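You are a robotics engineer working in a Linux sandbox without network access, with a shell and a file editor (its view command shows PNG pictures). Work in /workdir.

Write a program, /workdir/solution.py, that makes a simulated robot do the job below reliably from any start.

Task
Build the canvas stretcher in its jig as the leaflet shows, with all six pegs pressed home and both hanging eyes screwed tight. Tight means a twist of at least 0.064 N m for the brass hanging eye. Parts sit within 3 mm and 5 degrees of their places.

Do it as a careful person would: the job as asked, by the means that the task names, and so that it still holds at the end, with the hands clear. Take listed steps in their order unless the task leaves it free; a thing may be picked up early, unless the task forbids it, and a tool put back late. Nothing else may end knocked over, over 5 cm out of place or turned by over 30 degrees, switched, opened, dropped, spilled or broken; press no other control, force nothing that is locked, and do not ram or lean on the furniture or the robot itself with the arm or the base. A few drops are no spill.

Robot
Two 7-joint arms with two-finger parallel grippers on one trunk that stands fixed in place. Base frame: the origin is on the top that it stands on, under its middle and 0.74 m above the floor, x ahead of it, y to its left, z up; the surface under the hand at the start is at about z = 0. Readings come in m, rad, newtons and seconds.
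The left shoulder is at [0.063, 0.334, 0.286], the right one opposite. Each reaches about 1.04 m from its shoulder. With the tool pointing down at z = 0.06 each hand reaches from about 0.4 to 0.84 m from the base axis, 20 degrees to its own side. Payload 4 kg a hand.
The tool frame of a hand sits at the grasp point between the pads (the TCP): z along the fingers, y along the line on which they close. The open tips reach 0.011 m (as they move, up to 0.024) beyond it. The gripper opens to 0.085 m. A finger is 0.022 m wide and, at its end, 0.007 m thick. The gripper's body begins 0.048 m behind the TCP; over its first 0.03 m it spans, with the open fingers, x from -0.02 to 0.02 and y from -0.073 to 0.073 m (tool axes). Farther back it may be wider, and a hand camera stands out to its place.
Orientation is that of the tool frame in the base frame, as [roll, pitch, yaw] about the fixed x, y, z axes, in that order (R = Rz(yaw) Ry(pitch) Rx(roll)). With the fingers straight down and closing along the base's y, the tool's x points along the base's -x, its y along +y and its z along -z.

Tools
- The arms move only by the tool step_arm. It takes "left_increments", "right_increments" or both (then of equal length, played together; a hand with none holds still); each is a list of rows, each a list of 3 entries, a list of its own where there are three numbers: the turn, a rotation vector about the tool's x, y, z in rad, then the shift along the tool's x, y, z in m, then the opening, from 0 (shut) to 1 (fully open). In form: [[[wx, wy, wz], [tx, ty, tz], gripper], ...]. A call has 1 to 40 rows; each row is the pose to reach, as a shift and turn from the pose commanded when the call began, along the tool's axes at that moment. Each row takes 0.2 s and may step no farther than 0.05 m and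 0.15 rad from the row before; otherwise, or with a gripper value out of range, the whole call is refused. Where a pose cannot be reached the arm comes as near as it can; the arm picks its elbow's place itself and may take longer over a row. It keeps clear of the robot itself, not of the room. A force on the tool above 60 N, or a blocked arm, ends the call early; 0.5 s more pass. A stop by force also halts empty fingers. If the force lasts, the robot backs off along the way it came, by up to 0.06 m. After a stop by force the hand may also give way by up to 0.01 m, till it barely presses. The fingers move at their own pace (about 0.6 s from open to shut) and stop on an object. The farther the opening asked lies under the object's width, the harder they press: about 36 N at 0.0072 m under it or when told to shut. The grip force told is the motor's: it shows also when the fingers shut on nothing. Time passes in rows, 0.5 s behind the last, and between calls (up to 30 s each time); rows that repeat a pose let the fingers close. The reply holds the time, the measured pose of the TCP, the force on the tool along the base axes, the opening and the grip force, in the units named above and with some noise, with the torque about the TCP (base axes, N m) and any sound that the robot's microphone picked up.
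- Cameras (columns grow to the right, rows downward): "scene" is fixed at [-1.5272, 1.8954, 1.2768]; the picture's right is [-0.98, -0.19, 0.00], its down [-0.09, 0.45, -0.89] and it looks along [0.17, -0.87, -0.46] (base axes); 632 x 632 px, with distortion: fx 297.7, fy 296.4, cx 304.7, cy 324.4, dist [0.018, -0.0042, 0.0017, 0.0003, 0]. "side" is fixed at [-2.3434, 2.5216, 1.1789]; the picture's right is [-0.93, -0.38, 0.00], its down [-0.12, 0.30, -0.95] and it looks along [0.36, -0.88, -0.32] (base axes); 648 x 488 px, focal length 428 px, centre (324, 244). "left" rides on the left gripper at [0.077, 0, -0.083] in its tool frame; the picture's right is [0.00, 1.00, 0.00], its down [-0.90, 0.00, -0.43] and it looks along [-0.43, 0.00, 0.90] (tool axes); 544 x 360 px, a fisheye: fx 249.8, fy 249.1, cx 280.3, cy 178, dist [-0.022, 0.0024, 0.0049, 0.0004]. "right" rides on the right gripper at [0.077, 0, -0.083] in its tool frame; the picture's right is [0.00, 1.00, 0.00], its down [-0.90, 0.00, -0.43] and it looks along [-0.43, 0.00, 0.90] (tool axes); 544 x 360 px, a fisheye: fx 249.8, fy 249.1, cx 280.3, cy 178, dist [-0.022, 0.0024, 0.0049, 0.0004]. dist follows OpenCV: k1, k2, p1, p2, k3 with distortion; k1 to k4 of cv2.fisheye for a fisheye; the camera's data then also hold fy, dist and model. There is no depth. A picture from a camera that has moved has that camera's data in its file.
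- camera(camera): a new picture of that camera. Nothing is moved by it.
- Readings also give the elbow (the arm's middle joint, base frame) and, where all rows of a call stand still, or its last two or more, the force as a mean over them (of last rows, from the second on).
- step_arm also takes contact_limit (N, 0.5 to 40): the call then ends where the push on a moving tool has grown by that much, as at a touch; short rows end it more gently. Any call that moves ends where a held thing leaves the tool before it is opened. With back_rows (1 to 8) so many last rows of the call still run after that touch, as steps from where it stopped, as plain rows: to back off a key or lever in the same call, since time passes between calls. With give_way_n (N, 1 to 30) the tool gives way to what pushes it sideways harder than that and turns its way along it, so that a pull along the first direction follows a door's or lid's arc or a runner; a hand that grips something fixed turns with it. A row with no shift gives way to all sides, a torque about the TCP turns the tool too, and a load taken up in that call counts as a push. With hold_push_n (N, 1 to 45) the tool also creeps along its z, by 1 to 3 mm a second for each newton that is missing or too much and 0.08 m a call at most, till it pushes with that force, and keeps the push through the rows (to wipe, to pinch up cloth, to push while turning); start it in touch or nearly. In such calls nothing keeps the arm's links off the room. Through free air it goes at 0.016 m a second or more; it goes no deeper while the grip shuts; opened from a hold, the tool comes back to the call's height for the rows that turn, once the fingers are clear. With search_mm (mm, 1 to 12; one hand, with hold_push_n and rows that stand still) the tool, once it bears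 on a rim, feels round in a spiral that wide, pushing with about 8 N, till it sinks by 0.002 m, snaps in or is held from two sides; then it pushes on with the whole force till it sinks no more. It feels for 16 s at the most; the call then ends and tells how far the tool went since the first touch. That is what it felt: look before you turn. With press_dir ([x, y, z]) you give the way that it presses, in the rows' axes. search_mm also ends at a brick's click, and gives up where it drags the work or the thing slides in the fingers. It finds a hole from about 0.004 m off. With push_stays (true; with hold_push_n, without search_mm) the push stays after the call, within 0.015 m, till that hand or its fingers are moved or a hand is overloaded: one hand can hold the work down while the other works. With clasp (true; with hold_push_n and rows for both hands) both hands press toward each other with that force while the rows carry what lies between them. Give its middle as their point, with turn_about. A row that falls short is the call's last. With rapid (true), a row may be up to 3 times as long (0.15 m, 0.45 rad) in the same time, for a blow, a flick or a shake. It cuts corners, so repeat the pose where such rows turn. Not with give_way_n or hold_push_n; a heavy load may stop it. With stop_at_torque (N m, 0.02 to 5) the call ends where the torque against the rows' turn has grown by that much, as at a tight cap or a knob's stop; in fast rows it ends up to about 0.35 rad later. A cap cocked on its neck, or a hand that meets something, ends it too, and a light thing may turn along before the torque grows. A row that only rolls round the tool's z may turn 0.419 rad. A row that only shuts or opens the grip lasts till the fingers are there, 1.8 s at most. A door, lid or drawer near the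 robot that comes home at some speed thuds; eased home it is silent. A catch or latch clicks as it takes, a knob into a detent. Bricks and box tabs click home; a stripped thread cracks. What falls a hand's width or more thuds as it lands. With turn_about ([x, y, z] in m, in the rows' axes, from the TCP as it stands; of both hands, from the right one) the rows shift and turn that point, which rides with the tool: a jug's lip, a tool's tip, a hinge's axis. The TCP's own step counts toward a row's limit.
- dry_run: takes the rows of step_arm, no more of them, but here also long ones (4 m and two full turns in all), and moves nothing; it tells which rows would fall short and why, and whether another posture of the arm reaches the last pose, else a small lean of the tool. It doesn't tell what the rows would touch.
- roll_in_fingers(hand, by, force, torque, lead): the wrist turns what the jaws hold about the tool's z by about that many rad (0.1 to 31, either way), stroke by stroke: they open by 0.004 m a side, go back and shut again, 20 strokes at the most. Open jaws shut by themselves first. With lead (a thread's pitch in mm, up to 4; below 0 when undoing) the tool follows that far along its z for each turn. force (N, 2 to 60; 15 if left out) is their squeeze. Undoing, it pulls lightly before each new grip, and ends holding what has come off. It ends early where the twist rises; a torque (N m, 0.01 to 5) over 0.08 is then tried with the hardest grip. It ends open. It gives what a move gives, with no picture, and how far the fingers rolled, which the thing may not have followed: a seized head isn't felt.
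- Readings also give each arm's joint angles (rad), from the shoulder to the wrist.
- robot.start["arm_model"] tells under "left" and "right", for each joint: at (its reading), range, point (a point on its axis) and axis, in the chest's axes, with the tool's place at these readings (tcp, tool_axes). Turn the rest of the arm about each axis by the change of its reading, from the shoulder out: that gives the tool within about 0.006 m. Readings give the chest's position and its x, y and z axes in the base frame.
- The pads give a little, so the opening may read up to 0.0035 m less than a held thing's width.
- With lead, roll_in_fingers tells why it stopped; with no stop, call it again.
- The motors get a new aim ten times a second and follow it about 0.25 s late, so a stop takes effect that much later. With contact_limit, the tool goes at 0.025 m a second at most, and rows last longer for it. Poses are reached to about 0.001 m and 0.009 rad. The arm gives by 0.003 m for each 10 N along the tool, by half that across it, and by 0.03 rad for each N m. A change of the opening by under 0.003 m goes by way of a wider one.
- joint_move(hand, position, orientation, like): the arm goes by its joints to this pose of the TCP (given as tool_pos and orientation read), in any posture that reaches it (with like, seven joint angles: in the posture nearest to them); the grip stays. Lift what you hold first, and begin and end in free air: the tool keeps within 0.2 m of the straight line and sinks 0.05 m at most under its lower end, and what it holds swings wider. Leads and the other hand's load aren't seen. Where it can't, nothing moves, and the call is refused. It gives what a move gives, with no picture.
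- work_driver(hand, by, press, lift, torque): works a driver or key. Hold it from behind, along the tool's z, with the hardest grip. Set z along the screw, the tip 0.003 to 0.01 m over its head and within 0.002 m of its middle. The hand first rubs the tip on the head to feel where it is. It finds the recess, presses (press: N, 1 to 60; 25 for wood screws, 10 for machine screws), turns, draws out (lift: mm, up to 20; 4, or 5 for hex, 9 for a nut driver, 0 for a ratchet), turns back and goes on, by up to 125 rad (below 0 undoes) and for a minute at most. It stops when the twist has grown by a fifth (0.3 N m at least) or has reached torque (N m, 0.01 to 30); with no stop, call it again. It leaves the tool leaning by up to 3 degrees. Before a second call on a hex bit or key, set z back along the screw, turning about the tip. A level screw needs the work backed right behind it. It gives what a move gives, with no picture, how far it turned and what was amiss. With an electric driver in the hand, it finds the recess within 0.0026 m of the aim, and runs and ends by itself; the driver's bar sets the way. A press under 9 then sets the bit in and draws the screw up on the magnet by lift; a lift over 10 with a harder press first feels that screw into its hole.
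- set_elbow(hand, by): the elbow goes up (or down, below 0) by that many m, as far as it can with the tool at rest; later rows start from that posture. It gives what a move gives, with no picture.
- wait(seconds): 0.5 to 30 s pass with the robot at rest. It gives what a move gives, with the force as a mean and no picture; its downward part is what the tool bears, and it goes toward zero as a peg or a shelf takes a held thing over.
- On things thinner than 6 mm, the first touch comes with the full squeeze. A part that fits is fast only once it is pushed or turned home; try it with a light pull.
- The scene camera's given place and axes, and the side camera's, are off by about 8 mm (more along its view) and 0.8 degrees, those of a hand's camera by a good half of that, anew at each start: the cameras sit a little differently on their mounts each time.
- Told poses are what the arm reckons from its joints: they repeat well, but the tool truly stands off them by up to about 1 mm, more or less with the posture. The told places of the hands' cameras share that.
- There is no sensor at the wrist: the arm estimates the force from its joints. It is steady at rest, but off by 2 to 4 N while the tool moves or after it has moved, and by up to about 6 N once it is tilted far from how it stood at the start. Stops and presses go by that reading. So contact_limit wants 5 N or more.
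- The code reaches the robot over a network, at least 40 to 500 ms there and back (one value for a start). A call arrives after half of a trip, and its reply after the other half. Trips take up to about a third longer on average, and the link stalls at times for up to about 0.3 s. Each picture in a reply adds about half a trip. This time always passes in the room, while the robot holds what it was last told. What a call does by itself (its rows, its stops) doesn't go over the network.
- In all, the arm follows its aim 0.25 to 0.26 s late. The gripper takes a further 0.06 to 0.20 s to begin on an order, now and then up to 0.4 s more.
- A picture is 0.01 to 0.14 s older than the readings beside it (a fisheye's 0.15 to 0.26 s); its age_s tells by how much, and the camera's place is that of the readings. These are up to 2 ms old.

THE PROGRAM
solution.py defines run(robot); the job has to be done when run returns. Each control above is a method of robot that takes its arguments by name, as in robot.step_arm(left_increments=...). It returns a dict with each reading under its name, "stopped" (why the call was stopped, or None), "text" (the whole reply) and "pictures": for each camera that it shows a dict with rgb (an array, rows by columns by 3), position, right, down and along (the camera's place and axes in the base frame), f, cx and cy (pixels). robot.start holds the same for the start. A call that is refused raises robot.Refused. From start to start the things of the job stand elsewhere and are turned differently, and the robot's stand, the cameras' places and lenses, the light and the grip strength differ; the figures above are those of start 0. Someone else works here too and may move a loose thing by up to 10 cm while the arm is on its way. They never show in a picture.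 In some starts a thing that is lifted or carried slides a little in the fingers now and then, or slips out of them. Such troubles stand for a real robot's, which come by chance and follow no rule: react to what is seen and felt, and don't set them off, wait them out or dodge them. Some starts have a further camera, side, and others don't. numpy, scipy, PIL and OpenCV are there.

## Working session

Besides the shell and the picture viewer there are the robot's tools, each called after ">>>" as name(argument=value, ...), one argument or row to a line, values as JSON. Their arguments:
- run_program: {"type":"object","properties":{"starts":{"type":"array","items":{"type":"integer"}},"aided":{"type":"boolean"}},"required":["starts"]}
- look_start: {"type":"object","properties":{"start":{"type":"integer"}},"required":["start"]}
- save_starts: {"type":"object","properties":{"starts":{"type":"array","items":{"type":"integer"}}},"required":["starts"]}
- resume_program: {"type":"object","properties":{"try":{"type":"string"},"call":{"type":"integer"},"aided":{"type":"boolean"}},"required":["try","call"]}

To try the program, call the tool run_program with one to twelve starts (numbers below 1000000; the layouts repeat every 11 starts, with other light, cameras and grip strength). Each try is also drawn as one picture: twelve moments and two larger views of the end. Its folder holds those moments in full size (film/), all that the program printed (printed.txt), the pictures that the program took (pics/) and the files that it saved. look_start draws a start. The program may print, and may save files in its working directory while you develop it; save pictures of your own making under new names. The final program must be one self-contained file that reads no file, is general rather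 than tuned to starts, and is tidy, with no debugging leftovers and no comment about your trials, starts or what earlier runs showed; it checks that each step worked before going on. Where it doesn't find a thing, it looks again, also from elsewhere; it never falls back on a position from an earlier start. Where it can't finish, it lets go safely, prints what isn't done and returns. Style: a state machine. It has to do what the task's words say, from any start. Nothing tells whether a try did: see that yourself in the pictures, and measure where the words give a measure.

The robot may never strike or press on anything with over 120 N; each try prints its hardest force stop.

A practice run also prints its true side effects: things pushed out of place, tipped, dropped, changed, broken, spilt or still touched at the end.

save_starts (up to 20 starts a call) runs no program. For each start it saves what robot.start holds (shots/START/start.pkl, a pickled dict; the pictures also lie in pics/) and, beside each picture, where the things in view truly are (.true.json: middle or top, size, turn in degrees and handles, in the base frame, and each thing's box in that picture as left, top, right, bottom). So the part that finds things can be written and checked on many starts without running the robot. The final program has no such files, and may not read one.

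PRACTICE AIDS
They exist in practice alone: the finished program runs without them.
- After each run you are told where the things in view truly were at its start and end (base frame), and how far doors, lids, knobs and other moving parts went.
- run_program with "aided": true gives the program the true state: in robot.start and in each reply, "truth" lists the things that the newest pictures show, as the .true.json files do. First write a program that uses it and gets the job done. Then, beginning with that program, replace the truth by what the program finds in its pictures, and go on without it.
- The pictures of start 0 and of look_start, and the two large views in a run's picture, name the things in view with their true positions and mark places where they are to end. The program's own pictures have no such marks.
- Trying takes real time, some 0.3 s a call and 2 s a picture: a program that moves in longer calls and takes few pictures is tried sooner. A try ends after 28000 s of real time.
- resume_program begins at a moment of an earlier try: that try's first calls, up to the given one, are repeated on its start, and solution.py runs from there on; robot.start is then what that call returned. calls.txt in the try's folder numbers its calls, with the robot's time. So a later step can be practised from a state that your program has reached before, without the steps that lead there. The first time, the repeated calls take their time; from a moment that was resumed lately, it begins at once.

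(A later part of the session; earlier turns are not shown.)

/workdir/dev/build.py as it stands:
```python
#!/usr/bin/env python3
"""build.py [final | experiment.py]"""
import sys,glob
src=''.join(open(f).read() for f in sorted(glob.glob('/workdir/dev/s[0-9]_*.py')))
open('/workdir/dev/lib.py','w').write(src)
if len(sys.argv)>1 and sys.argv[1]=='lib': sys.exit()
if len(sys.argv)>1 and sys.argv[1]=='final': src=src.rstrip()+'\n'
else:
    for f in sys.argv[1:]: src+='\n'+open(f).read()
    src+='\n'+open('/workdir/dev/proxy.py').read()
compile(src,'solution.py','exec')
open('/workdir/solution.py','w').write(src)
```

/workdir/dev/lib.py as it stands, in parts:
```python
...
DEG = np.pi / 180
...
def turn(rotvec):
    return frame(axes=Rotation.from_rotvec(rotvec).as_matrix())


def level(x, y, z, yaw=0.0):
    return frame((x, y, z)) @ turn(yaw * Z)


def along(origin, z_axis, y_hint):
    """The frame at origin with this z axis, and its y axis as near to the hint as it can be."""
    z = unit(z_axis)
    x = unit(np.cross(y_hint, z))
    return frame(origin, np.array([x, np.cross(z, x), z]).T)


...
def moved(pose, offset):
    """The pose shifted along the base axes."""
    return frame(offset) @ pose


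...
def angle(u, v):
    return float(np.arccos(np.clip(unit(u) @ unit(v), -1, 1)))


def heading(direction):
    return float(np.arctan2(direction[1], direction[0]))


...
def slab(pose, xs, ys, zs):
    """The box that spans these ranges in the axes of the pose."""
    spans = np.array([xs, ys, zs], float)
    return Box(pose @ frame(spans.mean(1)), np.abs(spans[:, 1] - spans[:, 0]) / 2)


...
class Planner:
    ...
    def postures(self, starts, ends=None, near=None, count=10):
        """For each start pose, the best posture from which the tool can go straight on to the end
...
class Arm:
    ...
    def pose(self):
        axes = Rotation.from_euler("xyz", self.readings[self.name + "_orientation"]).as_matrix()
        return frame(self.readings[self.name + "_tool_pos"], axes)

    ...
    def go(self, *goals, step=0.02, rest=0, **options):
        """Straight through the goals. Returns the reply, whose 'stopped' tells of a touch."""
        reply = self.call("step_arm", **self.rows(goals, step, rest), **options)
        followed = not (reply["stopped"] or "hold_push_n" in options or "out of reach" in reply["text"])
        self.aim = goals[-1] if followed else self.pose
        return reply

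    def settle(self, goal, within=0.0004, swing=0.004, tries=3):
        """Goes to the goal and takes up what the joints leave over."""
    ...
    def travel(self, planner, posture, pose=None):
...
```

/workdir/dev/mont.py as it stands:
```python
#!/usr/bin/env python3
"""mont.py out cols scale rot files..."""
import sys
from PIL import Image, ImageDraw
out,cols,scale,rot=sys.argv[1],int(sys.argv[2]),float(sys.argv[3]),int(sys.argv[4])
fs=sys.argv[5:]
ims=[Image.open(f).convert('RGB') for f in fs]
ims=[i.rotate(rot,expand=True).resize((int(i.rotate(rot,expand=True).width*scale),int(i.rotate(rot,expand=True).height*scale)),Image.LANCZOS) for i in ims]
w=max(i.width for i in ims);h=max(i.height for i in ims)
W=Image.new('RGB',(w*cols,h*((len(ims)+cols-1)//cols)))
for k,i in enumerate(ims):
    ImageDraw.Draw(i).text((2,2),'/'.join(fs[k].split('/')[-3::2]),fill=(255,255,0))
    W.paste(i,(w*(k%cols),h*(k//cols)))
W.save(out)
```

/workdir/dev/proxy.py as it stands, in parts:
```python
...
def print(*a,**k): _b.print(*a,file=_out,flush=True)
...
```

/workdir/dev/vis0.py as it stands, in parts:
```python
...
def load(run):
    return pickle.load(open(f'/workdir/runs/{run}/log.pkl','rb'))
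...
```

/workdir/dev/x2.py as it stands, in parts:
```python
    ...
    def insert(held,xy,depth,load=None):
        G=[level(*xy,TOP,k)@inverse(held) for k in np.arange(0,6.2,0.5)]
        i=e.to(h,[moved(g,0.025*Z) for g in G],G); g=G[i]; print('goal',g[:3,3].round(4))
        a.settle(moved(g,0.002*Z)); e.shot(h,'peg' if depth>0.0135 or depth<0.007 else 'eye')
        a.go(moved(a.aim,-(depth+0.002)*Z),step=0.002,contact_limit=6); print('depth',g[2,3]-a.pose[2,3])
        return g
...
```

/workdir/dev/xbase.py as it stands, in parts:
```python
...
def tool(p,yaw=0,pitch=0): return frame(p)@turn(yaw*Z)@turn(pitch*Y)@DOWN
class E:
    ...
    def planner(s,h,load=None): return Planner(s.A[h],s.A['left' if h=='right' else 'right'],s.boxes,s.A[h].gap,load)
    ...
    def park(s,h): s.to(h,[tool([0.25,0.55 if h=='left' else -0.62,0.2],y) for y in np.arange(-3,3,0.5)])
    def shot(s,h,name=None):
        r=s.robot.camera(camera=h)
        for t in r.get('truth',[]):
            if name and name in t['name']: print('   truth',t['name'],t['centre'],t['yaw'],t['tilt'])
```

>>> resume_program(
  try="010_start0",
  call=194,
  aided=true,
)

```text
start 0: the program ran to its end; ended at 571 s after 30 calls; force stops 0; side effects: none; picture: runs/011_start0/film.png
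truly, at the start (base frame, m): long stretcher bar middle [0.3, 0.3, 0.015], turned 1.0 degrees; long stretcher bar middle [0.496, 0.398, 0.009], turned 171.0 degrees; narrow cross brace middle [0.303, 0.172, 0.015], turned 1.0 degrees; short stretcher bar middle [0.303, -0.288, 0.015], turned 0.0 degrees; short stretcher bar middle [0.303, -0.35, 0.015], turned 0.0 degrees; wooden peg middle [0.09, -0.511, 0.014], turned 125.0 degrees; wooden peg middle [0.3, -0.52, 0.014], turned -136.0 degrees; wooden peg middle [0.539, -0.311, 0.014], turned 165.0 degrees; wooden peg middle [0.439, -0.48, 0.014], turned -91.0 degrees; wooden peg middle [0.478, -0.482, 0.008], turned 97.0 degrees; wooden peg middle [0.48, -0.545, 0.014], turned -2.0 degrees; brass hanging eye middle [0.477, -0.406, 0.004], turned 168.0 degrees; brass hanging eye middle [0.157, -0.25, 0.004], turned -17.0 degrees; stretcher jig middle [0.303, -0.06, 0.013], turned -90.0 degrees; stretcher leaflet middle [0.593, -0.06, 0.133], turned -90.0 degrees; peg board middle [0.303, -0.385, 0.013], turned -90.0 degrees
truly, at the end (base frame, m): long stretcher bar middle [0.204, -0.06, 0.026], turned -90.0 degrees; long stretcher bar middle [0.402, -0.06, 0.026], turned 90.0 degrees; narrow cross brace middle [0.303, -0.06, 0.026], turned 0.0 degrees; short stretcher bar middle [0.303, 0.077, 0.026], turned 180.0 degrees; short stretcher bar middle [0.303, -0.197, 0.026], turned 0.0 degrees; wooden peg middle [0.539, -0.311, 0.014], turned 165.0 degrees; brass hanging eye middle [0.303, -0.197, 0.041], turned -134.0 degrees; brass hanging eye middle [0.157, -0.25, 0.004], turned -17.0 degrees; stretcher jig middle [0.303, -0.06, 0.013], turned -90.0 degrees; peg board middle [0.303, -0.385, 0.013], turned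 -90.0 degrees; stretcher leaflet middle [0.593, -0.06, 0.133], turned -90.0 degrees; bar board middle [0.302, 0.236, 0.003], turned -89.0 degrees
```

```bash
cd /workdir; cat runs/011_start0/out.txt | grep -v "0.157, -0.25" | cut -c1-200 | grep -v "camera"
```

```text
  #1 roll_in_fingers r {'by': 1.5, 'torque': 0.03, 'lead': 1.6} t 393.7 [0.3037, -0.1961, 0.0681] F [-2.1, 0.9, 0.1] M [-0.16, -0.35, 0.06] gap 0.0127 0.1
     >> fingers rolled: 1.501
     >> strokes: 2
   yaw -38.9
   truth brass hanging eye [0.302, -0.197, 0.041] -39.0 0
  #3 roll_in_fingers r {'by': 0.7, 'torque': 0.02, 'lead': 1.6, 'force': 30} t 408.6 [0.3044, -0.1963, 0.0677] F [-1.4, 1.0, -1.6] M [-0.19, -0.05, 0.19] gap 0.0127 0.0
     >> fingers rolled: 0.698
     >> strokes: 2
   yaw -53.8
   truth brass hanging eye [0.303, -0.196, 0.041] -54.0 0
  #5 roll_in_fingers r {'by': 0.7, 'torque': 0.03, 'lead': 1.6, 'force': 30} t 423.6 [0.3045, -0.1971, 0.0676] F [-2.6, -0.2, -0.2] M [-0.02, -0.44, 0.14] gap 0.0127 0.0
     >> fingers rolled: 0.698
     >> strokes: 2
   yaw -68.8
   truth brass hanging eye [0.303, -0.196, 0.041] -69.0 0
  #7 roll_in_fingers r {'by': 0.7, 'torque': 0.04, 'lead': 1.6, 'force': 30} t 430.6 [0.3045, -0.1967, 0.0669] F [-1.8, 0.5, -0.5] M [-0.2, -0.18, 0.08] gap 0.0127 0.0
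     >> fingers rolled: 0.698
     >> strokes: 1
   yaw -108.7
   truth brass hanging eye [0.304, -0.196, 0.041] -109.0 0
  #9 roll_in_fingers r {'by': 0.7, 'torque': 0.05, 'lead': 1.6, 'force': 30} t 443.4 [0.3043, -0.1966, 0.0667] F [-1.2, 0.6, -0.8] M [-0.25, -0.18, 0.15] gap 0.0127 0.1
     >> fingers rolled: 0.035
     >> strokes: 2
     >> stopped: the twist at the wrist rose to the torque asked for
   yaw -118.6
   truth brass hanging eye [0.304, -0.196, 0.041] -119.0 0
  #11 roll_in_fingers r {'by': 0.7, 'torque': 0.064, 'lead': 1.6, 'force': 30} t 456.4 [0.3042, -0.1965, 0.0665] F [-1.8, 0.6, -1.2] M [0.04, -0.24, 0.01] gap 0.0127 0.1
     >> fingers rolled: 0.035
     >> strokes: 2
     >> stopped: the twist at the wrist rose to the torque asked for
   yaw -126.4
   truth brass hanging eye [0.304, -0.196, 0.041] -126.0 0
  #13 roll_in_fingers r {'by': 0.7, 'torque': 0.08, 'lead': 1.6, 'force': 30} t 469.1 [0.3041, -0.1964, 0.0664] F [-1.9, 0.8, -0.1] M [-0.15, -0.37, 0.22] gap 0.0127 0.1
     >> fingers rolled: 0.035
     >> strokes: 2
     >> stopped: the twist at the wrist rose to the torque asked for
   yaw -129.6
   truth brass hanging eye [0.304, -0.197, 0.041] -130.0 0
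  #15 roll_in_fingers r {'by': 0.7, 'torque': 0.08, 'lead': 1.6, 'force': 30} t 481.8 [0.3039, -0.1964, 0.0662] F [-1.2, 0.8, -0.1] M [-0.22, -0.18, 0.26] gap 0.0127 0.0
     >> fingers rolled: 0.035
     >> strokes: 2
     >> stopped: the twist at the wrist rose to the torque asked for
   yaw -132.9
   truth brass hanging eye [0.304, -0.196, 0.041] -133.0 0
  #17 roll_in_fingers r {'by': 0.7, 'torque': 0.1, 'lead': 1.6, 'force': 30} t 494.1 [0.3041, -0.1963, 0.066] F [-1.8, 1.2, -2.3] M [-0.18, -0.27, 0.15] gap 0.0127 0.0
     >> fingers rolled: 0.035
     >> strokes: 2
     >> stopped: the twist at the wrist rose to the torque asked for
   yaw -134.6
   truth brass hanging eye [0.304, -0.196, 0.041] -134.0 0
  #19 roll_in_fingers r {'by': 0.7, 'torque': 0.13, 'lead': 1.6, 'force': 30} t 506.7 [0.3042, -0.1962, 0.0657] F [-1.9, 0.5, -0.2] M [-0.21, -0.34, 0.07] gap 0.0127 0.0
     >> fingers rolled: 0.017
     >> strokes: 2
     >> stopped: the twist at the wrist rose to the torque asked for
   yaw -135.1
   truth brass hanging eye [0.304, -0.196, 0.041] -134.0 0
  #21 roll_in_fingers r {'by': 0.7, 'torque': 0.16, 'lead': 1.6, 'force': 30} t 519.0 [0.3044, -0.1962, 0.0655] F [-1.6, 1.0, -0.6] M [-0.09, -0.28, 0.19] gap 0.0127 0.2
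     >> fingers rolled: 0.017
     >> strokes: 2
     >> stopped: the twist at the wrist rose to the torque asked for
   yaw -135.3
   truth brass hanging eye [0.304, -0.197, 0.041] -134.0 0
  #23 roll_in_fingers r {'by': 0.7, 'torque': 0.2, 'lead': 1.6, 'force': 30} t 531.9 [0.3044, -0.196, 0.0652] F [-1.1, -0.1, -0.2] M [0.03, -0.26, 0.05] gap 0.0127 0.1
     >> fingers rolled: 0.017
     >> strokes: 2
     >> stopped: the twist at the wrist rose to the torque asked for
   yaw -135.5
   truth brass hanging eye [0.304, -0.196, 0.041] -134.0 0
  #25 roll_in_fingers r {'by': 0.7, 'torque': 0.26, 'lead': 1.6, 'force': 30} t 544.3 [0.3044, -0.1959, 0.065] F [-1.0, 0.6, -1.2] M [-0.08, -0.21, 0.11] gap 0.0127 0.0
     >> fingers rolled: 0.017
     >> strokes: 2
     >> stopped: the twist at the wrist rose to the torque asked for
   yaw -135.6
   truth brass hanging eye [0.304, -0.196, 0.041] -134.0 0
  #27 roll_in_fingers r {'by': 0.7, 'torque': 0.35, 'lead': 1.6, 'force': 30} t 557.0 [0.3043, -0.1956, 0.0647] F [-0.6, 0.5, -0.2] M [-0.12, -0.06, 0.17] gap 0.0127 0.0
     >> fingers rolled: 0.017
     >> strokes: 2
     >> stopped: the twist at the wrist rose to the torque asked for
   yaw -135.8
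   truth brass hanging eye [0.304, -0.196, 0.041] -134.0 0
  #29 roll_in_fingers r {'by': 0.7, 'torque': 0.5, 'lead': 1.6, 'force': 30} t 569.7 [0.305, -0.1954, 0.0645] F [-0.9, 0.2, -1.0] M [-0.06, -0.1, -0.09] gap 0.0127 0.2
     >> fingers rolled: 0.017
     >> strokes: 2
     >> stopped: the twist at the wrist rose to the torque asked for
   yaw -138.8
   truth brass hanging eye [0.303, -0.197, 0.041] -134.0 0
real time 270 cpu 1
```

```bash
cd /workdir
grep -n "pic 0\|pic 1\|pic 2" -B1 -A3 runs/008_start0/out.txt | cut -c1-170 | head -30
cat > dev/x4.py <<'EOF'
def run(robot):
    e=E(robot); D=np.radians; h='right'; a=e.A[h]; a.opening=0
    g0=a.pose; 
    for d in ((1.2,0),(0,2),(-2,0),(0,-3),(3,0)):
        g=moved(g0,[d[0]*1e-3,d[1]*1e-3,0]); a.settle(g); print('off',(a.pose-g0)[:3,3].round(4))
        a.go(moved(a.aim,-0.010*Z),step=0.002,contact_limit=6); print('depth',g0[2,3]-0.002-a.pose[2,3]); e.shot(h,'brass')
        if g0[2,3]-0.002-a.pose[2,3]<0.004:
            a.go(a.aim,rest=2,hold_push_n=8,search_mm=4,press_dir=(a.aim[:3,:3].T@-Z).tolist()); print('depth',g0[2,3]-0.002-a.pose[2,3],(a.pose-g0)[:3,3].round(4)); e.shot(h,'brass')
        a.go(moved(a.pose,(g0[2,3]-a.pose[2,3]+0.002)*Z),step=0.004); e.shot(h,'brass')
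EOF
python3 dev/build.py dev/xbase.py dev/x4.py
```

```text
16-  #13 step_arm r  t 200.0 [0.3963, -0.0506, 0.0755] F [-0.6, -0.4, -0.2] M [0.05, -0.17, 0.06] gap 0.016 35.3
17:  #14 camera r pic 0
18-   truth brass hanging eye [0.477, -0.406, 0.004] 168.0 97
19-   truth brass hanging eye [0.157, -0.25, 0.004] -17.0 97
20-  #15 step_arm r {'contact_limit': 6} t 203.0 [0.3965, -0.0502, 0.0642] F [-1.6, -1.0, 2.6] M [0.07, -0.24, 0.23] gap 0.016 35.2
--
23-  #17 step_arm r  t 205.9 [0.3853, -0.0306, 0.0961] F [-1.4, -1.0, 0.4] M [0.2, -0.15, 0.15] gap 0.0304 0.1
24:  #18 camera r pic 1
25-   truth wooden peg [0.09, -0.511, 0.014] 125.0 0
26-   truth wooden peg [0.3, -0.52, 0.014] -136.0 0
27-   truth wooden peg [0.539, -0.311, 0.014] 165.0 0
--
55-  #31 step_arm r  t 234.0 [0.4012, -0.0607, 0.1273] F [-1.7, 0.4, -0.3] M [-0.04, -0.24, 0.03] gap 0.0348 0.0
56:  #32 camera r pic 2
57-   truth wooden peg [0.401, -0.061, 0.033] -63.0 0
58-   truth peg board [0.303, -0.385, 0.013] -90.0 0
59-costs [inf 0.6]
```

>>> resume_program(
  try="008_start0",
  call=145,
  aided=true,
)

```text
start 0: the program ran to its end; ended at 333 s after 42 calls; force stops 0; side effects: stretcher eye is still touched; picture: runs/012_start0/film.png
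truly, at the start (base frame, m): long stretcher bar middle [0.3, 0.3, 0.015], turned 1.0 degrees; long stretcher bar middle [0.496, 0.398, 0.009], turned 171.0 degrees; narrow cross brace middle [0.303, 0.172, 0.015], turned 1.0 degrees; short stretcher bar middle [0.303, -0.288, 0.015], turned 0.0 degrees; short stretcher bar middle [0.303, -0.35, 0.015], turned 0.0 degrees; wooden peg middle [0.09, -0.511, 0.014], turned 125.0 degrees; wooden peg middle [0.3, -0.52, 0.014], turned -136.0 degrees; wooden peg middle [0.539, -0.311, 0.014], turned 165.0 degrees; wooden peg middle [0.439, -0.48, 0.014], turned -91.0 degrees; wooden peg middle [0.478, -0.482, 0.008], turned 97.0 degrees; wooden peg middle [0.48, -0.545, 0.014], turned -2.0 degrees; brass hanging eye middle [0.477, -0.406, 0.004], turned 168.0 degrees; brass hanging eye middle [0.157, -0.25, 0.004], turned -17.0 degrees; stretcher jig middle [0.303, -0.06, 0.013], turned -90.0 degrees; stretcher leaflet middle [0.593, -0.06, 0.133], turned -90.0 degrees; peg board middle [0.303, -0.385, 0.013], turned -90.0 degrees
truly, at the end (base frame, m): long stretcher bar middle [0.204, -0.06, 0.026], turned -90.0 degrees; long stretcher bar middle [0.402, -0.06, 0.026], turned 90.0 degrees; narrow cross brace middle [0.304, -0.06, 0.026], turned 0.0 degrees; short stretcher bar middle [0.303, 0.077, 0.026], turned -180.0 degrees; short stretcher bar middle [0.302, -0.187, 0.032], turned 0.0 degrees; wooden peg middle [0.402, -0.06, 0.033], turned -63.0 degrees; brass hanging eye middle [0.303, -0.195, 0.06], turned -135.0 degrees; brass hanging eye middle [0.157, -0.25, 0.004], turned -17.0 degrees; stretcher jig middle [0.303, -0.06, 0.013], turned -90.0 degrees; peg board middle [0.303, -0.385, 0.013], turned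 -90.0 degrees; stretcher leaflet middle [0.593, -0.06, 0.133], turned -90.0 degrees; bar board middle [0.302, 0.236, 0.003], turned -89.0 degrees
```

```bash
cd /workdir; cat runs/012_start0/out.txt | grep -v "0.157, -0.25" | cut -c1-250 | grep -v "camera" | grep -v "step_arm r  t"
```

```text
off [0.001  0.0003 0.0001]
  #3 step_arm r {'contact_limit': 6} t 270.3 [0.3199, -0.2118, 0.0619] F [-2.1, -0.1, -3.7] M [0.08, 0.15, 0.13] gap 0.022 35.7
depth 0.007599999999999996
   truth brass hanging eye [0.304, -0.196, 0.046] -133.0 1
   truth brass hanging eye [0.304, -0.196, 0.058] -133.0 1
off [-0.0001  0.0015  0.0001]
  #11 step_arm r {'contact_limit': 6} t 281.2 [0.3197, -0.2104, 0.0691] F [-1.3, 0.6, -2.5] M [-0.06, 0.14, 0.19] gap 0.022 36.4
     >> stopped in row 5 (right hand): the force on the tool changed by as much as was asked; the commanded pose now lies on the row's line, as far along as the tool got
depth 0.0003999999999999976
   truth brass hanging eye [0.304, -0.195, 0.054] -134.0 2
  #13 step_arm r {'hold_push_n': 8, 'search_mm': 4, 'press_dir': [0.7558818431377771, 0.003661536274796706, 0.6546978175973602]} t 289.7 [0.3203, -0.2147, 0.0629] F [-0.4, 0.7, -2.6] M [0.2, 0.42, 0.28] gap 0.0217 36.1
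     >> the right tool went since the first touch: [0.0007, -0.0049, -0.006]
     >> stopped in row 3 (right hand): it sank and bears again, or is held from two sides; the commanded pose is now the measured one
depth 0.006599999999999995 [ 0.0011 -0.003  -0.0086]
   truth brass hanging eye [0.304, -0.197, 0.05] -134.0 18
   truth brass hanging eye [0.304, -0.198, 0.06] -134.0 18
off [-0.0022 -0.0001  0.001 ]
  #21 step_arm r {'contact_limit': 6} t 300.7 [0.3183, -0.2119, 0.0643] F [0.7, -0.3, 3.0] M [0.04, 0.34, 0.44] gap 0.0217 36.0
depth 0.005199999999999996
   truth brass hanging eye [0.302, -0.194, 0.051] -136.0 17
   truth brass hanging eye [0.302, -0.194, 0.059] -135.0 17
off [ 0.0004 -0.0031 -0.0001]
  #29 step_arm r {'contact_limit': 6} t 311.5 [0.3198, -0.2147, 0.0634] F [-2.3, 1.1, 4.0] M [-0.08, 0.23, 0.38] gap 0.0213 35.6
depth 0.006099999999999994
   truth brass hanging eye [0.304, -0.197, 0.05] -136.0 18
   truth brass hanging eye [0.304, -0.197, 0.059] -136.0 18
off [ 0.0028  0.     -0.0001]
  #37 step_arm r {'contact_limit': 6} t 322.5 [0.3222, -0.2121, 0.0702] F [-2.2, 1.0, -1.5] M [-0.03, -0.01, 0.19] gap 0.0213 35.7
     >> stopped in row 4 (right hand): the force on the tool changed by as much as was asked; the commanded pose now lies on the row's line, as far along as the tool got
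depth -0.0007000000000000062
   truth brass hanging eye [0.306, -0.195, 0.056] -136.0 16
  #39 step_arm r {'hold_push_n': 8, 'search_mm': 4, 'press_dir': [0.7532569708487372, 0.002362977806548927, 0.6577220934434774]} t 329.8 [0.3188, -0.2123, 0.0631] F [-1.3, 1.5, -1.9] M [-0.06, 0.21, 0.24] gap 0.0213 36.2
     >> the right tool went since the first touch: [-0.0031, 0.0003, -0.0067]
     >> stopped in row 3 (right hand): it sank and bears again, or is held from two sides; the commanded pose is now the measured one
depth 0.006399999999999989 [-0.0004 -0.0006 -0.0084]
   truth brass hanging eye [0.302, -0.195, 0.05] -135.0 18
   truth brass hanging eye [0.303, -0.195, 0.061] -135.0 18
real time 150 cpu 1
```

```bash
cd /workdir
python3 -c "
import pickle,numpy as np
for s in range(13):
    d=pickle.load(open(f'shots/{s}/start.pkl','rb'))
    print(s,d['left_tool_pos'],np.round(d['left_orientation'],2),d['right_tool_pos'],np.round(d['right_orientation'],2),d['chest position'],list(d['pictures']), round(d['pictures']['left']['f'],1), round(d['pictures']['left']['cx'],1),round(d['pictures']['left']['cy'],1))
"
python3 dev/mont.py /tmp/m.png 4 0.7 0 shots/{0,1,2,3,4,5,6,7,8,9,10,11}/pics/000_left.png
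```

```text
0 [0.3749, -0.0305, 0.3039] [ 3.14  0.   -3.14] [0.439, -0.5028, 0.2814] [-3.14  0.    3.14] [0.0, 0.0, 0.2857] ['scene', 'right', 'left', 'side'] 249.8 280.3 178.0
1 [0.3757, -0.0195, 0.2585] [ 3.14  0.   -3.14] [0.3836, -0.5695, 0.3404] [ 3.14 -0.    3.14] [-0.0001, -0.0001, 0.2857] ['scene', 'right', 'left', 'side'] 249.8 280.3 178.0
2 [0.5407, -0.0568, 0.2844] [-3.14  0.   -3.14] [0.4071, -0.4239, 0.3156] [3.14 0.   3.14] [0.0001, -0.0001, 0.2858] ['scene', 'right', 'left', 'side'] 249.8 280.3 178.0
3 [0.3735, 0.0442, 0.3317] [3.14 0.   3.14] [0.3933, -0.375, 0.3248] [-3.14  0.    3.14] [-0.0001, -0.0001, 0.2858] ['scene', 'right', 'left', 'side'] 249.8 280.3 178.0
4 [0.5351, -0.0919, 0.2527] [3.14 0.   3.14] [0.4459, -0.6059, 0.2471] [3.14 0.   3.14] [-0.0001, -0.0001, 0.2859] ['scene', 'right', 'left', 'side'] 249.8 280.3 178.0
5 [0.535, -0.0954, 0.2209] [3.14 0.   3.14] [0.4017, -0.4601, 0.3029] [-3.14  0.    3.14] [-0.0001, -0.0002, 0.286] ['scene', 'right', 'left', 'side'] 249.8 280.3 178.0
6 [0.3737, 0.0447, 0.2911] [-3.14  0.   -3.14] [0.4162, -0.47, 0.2679] [-3.14  0.   -3.14] [0.0001, -0.0001, 0.2858] ['scene', 'right', 'left', 'side'] 249.8 280.3 178.0
7 [0.3727, -0.0472, 0.3046] [-3.14  0.    3.14] [0.4339, -0.4853, 0.279] [-3.14  0.    3.14] [0.0, -0.0, 0.2858] ['scene', 'right', 'left', 'side'] 249.8 280.3 178.0
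8 [0.3755, -0.025, 0.2615] [ 3.14  0.   -3.14] [0.4259, -0.4944, 0.2528] [3.14 0.   3.14] [-0.0, -0.0002, 0.2856] ['scene', 'right', 'left', 'side'] 249.8 280.3 178.0
9 [0.376, -0.014, 0.2584] [-3.14  0.   -3.14] [0.3592, -0.5139, 0.3362] [-3.14  0.    3.14] [0.0002, 0.0002, 0.2858] ['scene', 'right', 'left', 'side'] 249.8 280.3 178.0
10 [0.376, -0.0197, 0.311] [ 3.14  0.   -3.14] [0.4361, -0.4505, 0.2877] [3.14 0.   3.14] [-0.0, 0.0, 0.2857] ['scene', 'right', 'left', 'side'] 249.8 280.3 178.0
11 [0.3754, -0.0184, 0.2597] [ 3.14  0.   -3.14] [0.3928, -0.489, 0.3387] [-3.14  0.    3.14] [-0.0, 0.0001, 0.2858] ['scene', 'right', 'left', 'side'] 249.8 280.3 178.0
12 [0.3733, -0.048, 0.266] [3.14 0.   3.14] [0.3876, -0.5278, 0.2946] [-3.14 -0.   -3.14] [-0.0, -0.0001, 0.2858] ['scene', 'right', 'left', 'side'] 249.8 280.3 178.0
```

View /tmp/m.png

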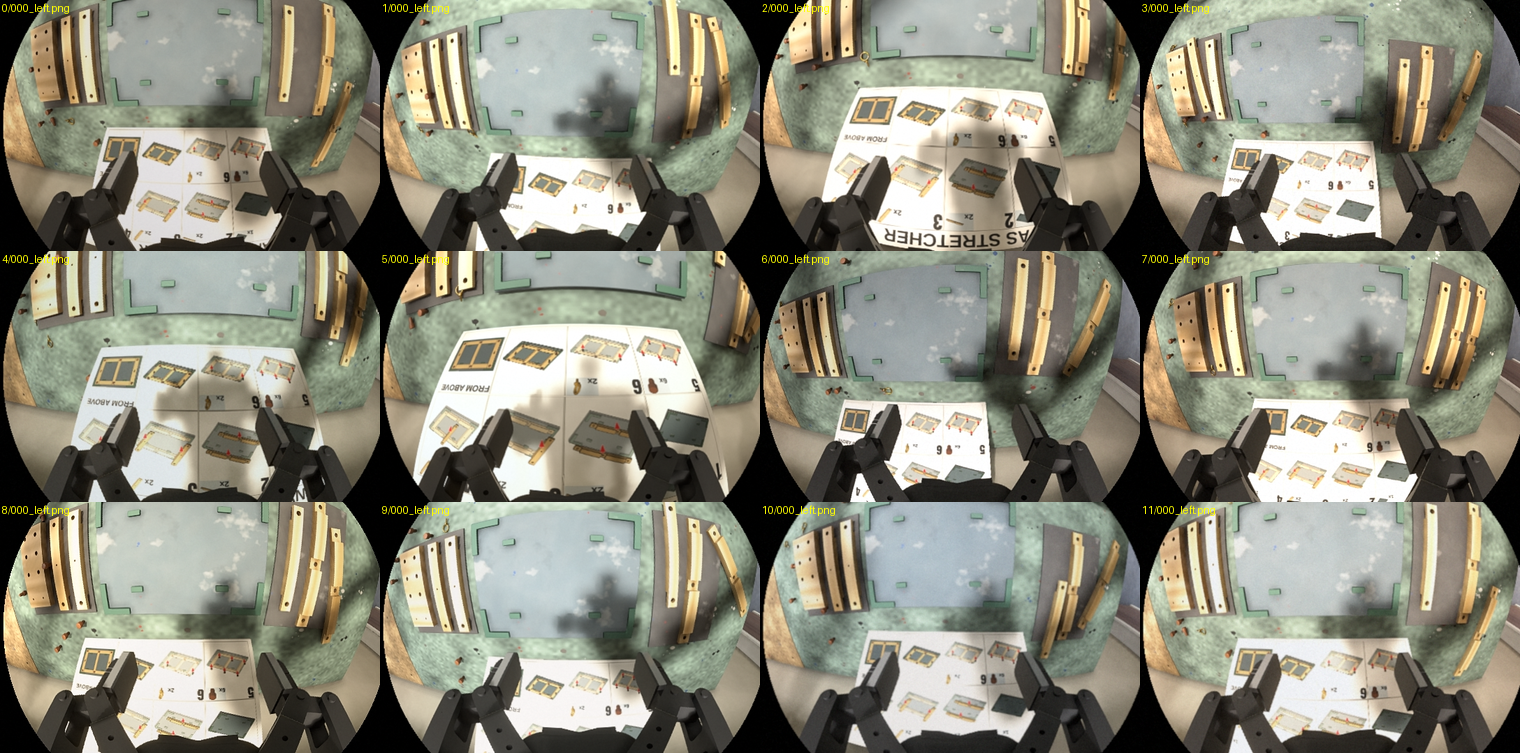

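```bash
cd /workdir; python3 - <<'EOF'
import pickle,numpy as np,json
for s in range(11):
    T=json.load(open(f'shots/{s}/pics/000_scene.true.json'))['things']
    print(s,[(t['name'][-7:],t['centre'][:2],t['yaw']) for t in T if t['name'] in('stretcher jig','stretcher leaflet','peg board','bar board')])
d=pickle.load(open('shots/0/start.pkl','rb')); p=d['pictures']['left']; print({k:v for k,v in p.items() if k!='rgb'})
EOF
cat > dev/xs.py <<'EOF'
MOUNT = along((0.077, 0, -0.083), (-0.43, 0, 0.903), Y) @ turn(np.pi / 2 * Z)
def viewpoint(target,dist,yaw,tilt):
    R=tool([0,0,0],yaw,25.5*DEG-tilt); cam=R@MOUNT
    return moved(R,np.array(target)-dist*cam[:3,2]-cam[:3,3])
SURVEY={'left':[(0.33,-0.06,0,20),(0.45,0.25,-20,15),(0.40,0.36,-80,25),(0.24,0.28,-120,10),(0.24,0.10,-60,-15),(0.30,0.22,30,0)],
 'right':[(0.45,-0.48,0,25),(0.52,-0.28,20,15),(0.33,-0.10,70,20),(0.20,-0.30,120,15),(0.17,-0.48,60,-15),(0.32,-0.45,-40,-5)]}
def run(robot):
    e=E(robot); T={t['name']:t for t in robot.start['truth']}
    lf=T['stretcher leaflet']['centre']; e.boxes[0]=slab(level(lf[0]-0.0965,lf[1],0)@turn(30.5*DEG*Y),(0,0.2),(-0.21,0.21),(0,0.31))
    dx=T['stretcher jig']['centre'][0]-0.303
    e.boxes[2:]=[slab(np.eye(4),(0.48+dx,1),(-2,2),(0.62,0.7)),slab(np.eye(4),(0.71+dx,1),(-2,2),(0,1))]
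    seen=[]
    def look(h,target,dist,yaw=None,tilt=None,avoid=()):
        C=[(y,t) for y in np.arange(-180,180,20) for t in (-25,-10,10,25,35)] if yaw is None else [(yaw+dy,tilt+dt) for dy in (0,-20,20,-40,40) for dt in (0,-15,15,-30)]
        P=np.array([viewpoint(target,dist,y*DEG,t*DEG) for y,t in C]); pl=e.planner(h); q,c=pl.postures(P,count=5)
        if yaw is not None: c=c+np.array([abs(y-yaw)/40+abs(t-tilt)/30 for y,t in C])
        for r in avoid: c=c+5*np.array([max(0,45*DEG-angle((p@MOUNT)[:3,2],r)) for p in P])
        i=c.argmin(); print('look',h,np.round(target,3),C[i],c[i].round(2))
        if not np.isfinite(c[i]): return None
        e.A[h].travel(pl,q[i],P[i]); r=robot.camera(camera=h)
        for t in r['truth']:
            if t['name'] in('wooden peg','brass hanging eye') and not any(np.linalg.norm(np.subtract(t['centre'],s))<0.005 for s in seen): seen.append(t['centre'])
        return (P[i]@MOUNT)[:3,2]
    for h in ('left','right'):
        for x,y,yaw,tilt in SURVEY[h]: look(h,[x,y,0],0.30,yaw,tilt)
        if h=='left': e.park(h)
    for c in sorted(seen,key=lambda c:heading(np.subtract(c,[0.3,-0.1,0]))):
        r=look('right',c,0.19)
        if r is not None: look('right',c,0.19,avoid=[r])
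EOF
python3 dev/build.py dev/xbase.py dev/xs.py; cd /tmp; python3 -c "
import sys; sys.path.insert(0,'/workdir/dev')
from lib import *
print((along((0.077, 0, -0.083), (-0.43, 0, 0.903), Y) @ turn(np.pi / 2 * Z)).round(2))"
```

```text
0 [('her jig', [0.303, -0.06], -90.0), ('leaflet', [0.593, -0.06], -90.0), ('g board', [0.303, -0.385], -90.0)]
1 [('her jig', [0.353, -0.06], -90.0), ('leaflet', [0.648, -0.032], -91.0), ('g board', [0.353, -0.385], -90.0)]
2 [('leaflet', [0.648, -0.069], -91.0), ('g board', [0.353, -0.385], -90.0), ('her jig', [0.353, -0.06], -90.0)]
3 [('g board', [0.353, -0.385], -90.0), ('her jig', [0.353, -0.06], -90.0), ('leaflet', [0.643, -0.06], -90.0)]
4 [('leaflet', [0.645, -0.09], -90.0), ('her jig', [0.353, -0.06], -90.0), ('g board', [0.353, -0.385], -90.0)]
5 [('leaflet', [0.595, -0.104], -90.0), ('g board', [0.303, -0.385], -90.0), ('her jig', [0.303, -0.06], -90.0)]
6 [('g board', [0.353, -0.385], -90.0), ('her jig', [0.353, -0.06], -90.0), ('r board', [0.315, 0.242], -93.0)]
7 [('g board', [0.353, -0.385], -90.0), ('her jig', [0.353, -0.06], -90.0), ('leaflet', [0.643, -0.06], -90.0)]
8 [('her jig', [0.303, -0.06], -90.0), ('g board', [0.303, -0.385], -90.0), ('leaflet', [0.598, -0.108], -89.0)]
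9 [('her jig', [0.353, -0.06], -90.0), ('leaflet', [0.649, -0.037], -91.0), ('g board', [0.353, -0.385], -90.0)]
10 [('g board', [0.322, -0.375], -88.0), ('her jig', [0.303, -0.06], -90.0), ('leaflet', [0.602, -0.05], -90.0)]
{'position': array([ 0.2973, -0.0318,  0.388 ]), 'right': array([-1.4e-03,  1.0e+00,  2.0e-04]), 'down': array([0.9023, 0.0012, 0.4311]), 'along': array([ 4.311e-01,  8.000e-04, -9.023e-01]), 'f': 249.8, 'cx': 280.3, 'cy': 178.0, 'fy': 249.1, 'dist': array([-0.022 ,  0.0024,  0.0049,  0.0004]), 'model': 'fisheye', 'age_s': 0.207}
[[ 0.   -0.9  -0.43  0.08]
 [ 1.    0.    0.    0.  ]
 [ 0.   -0.43  0.9  -0.08]
 [ 0.    0.    0.    1.  ]]
```

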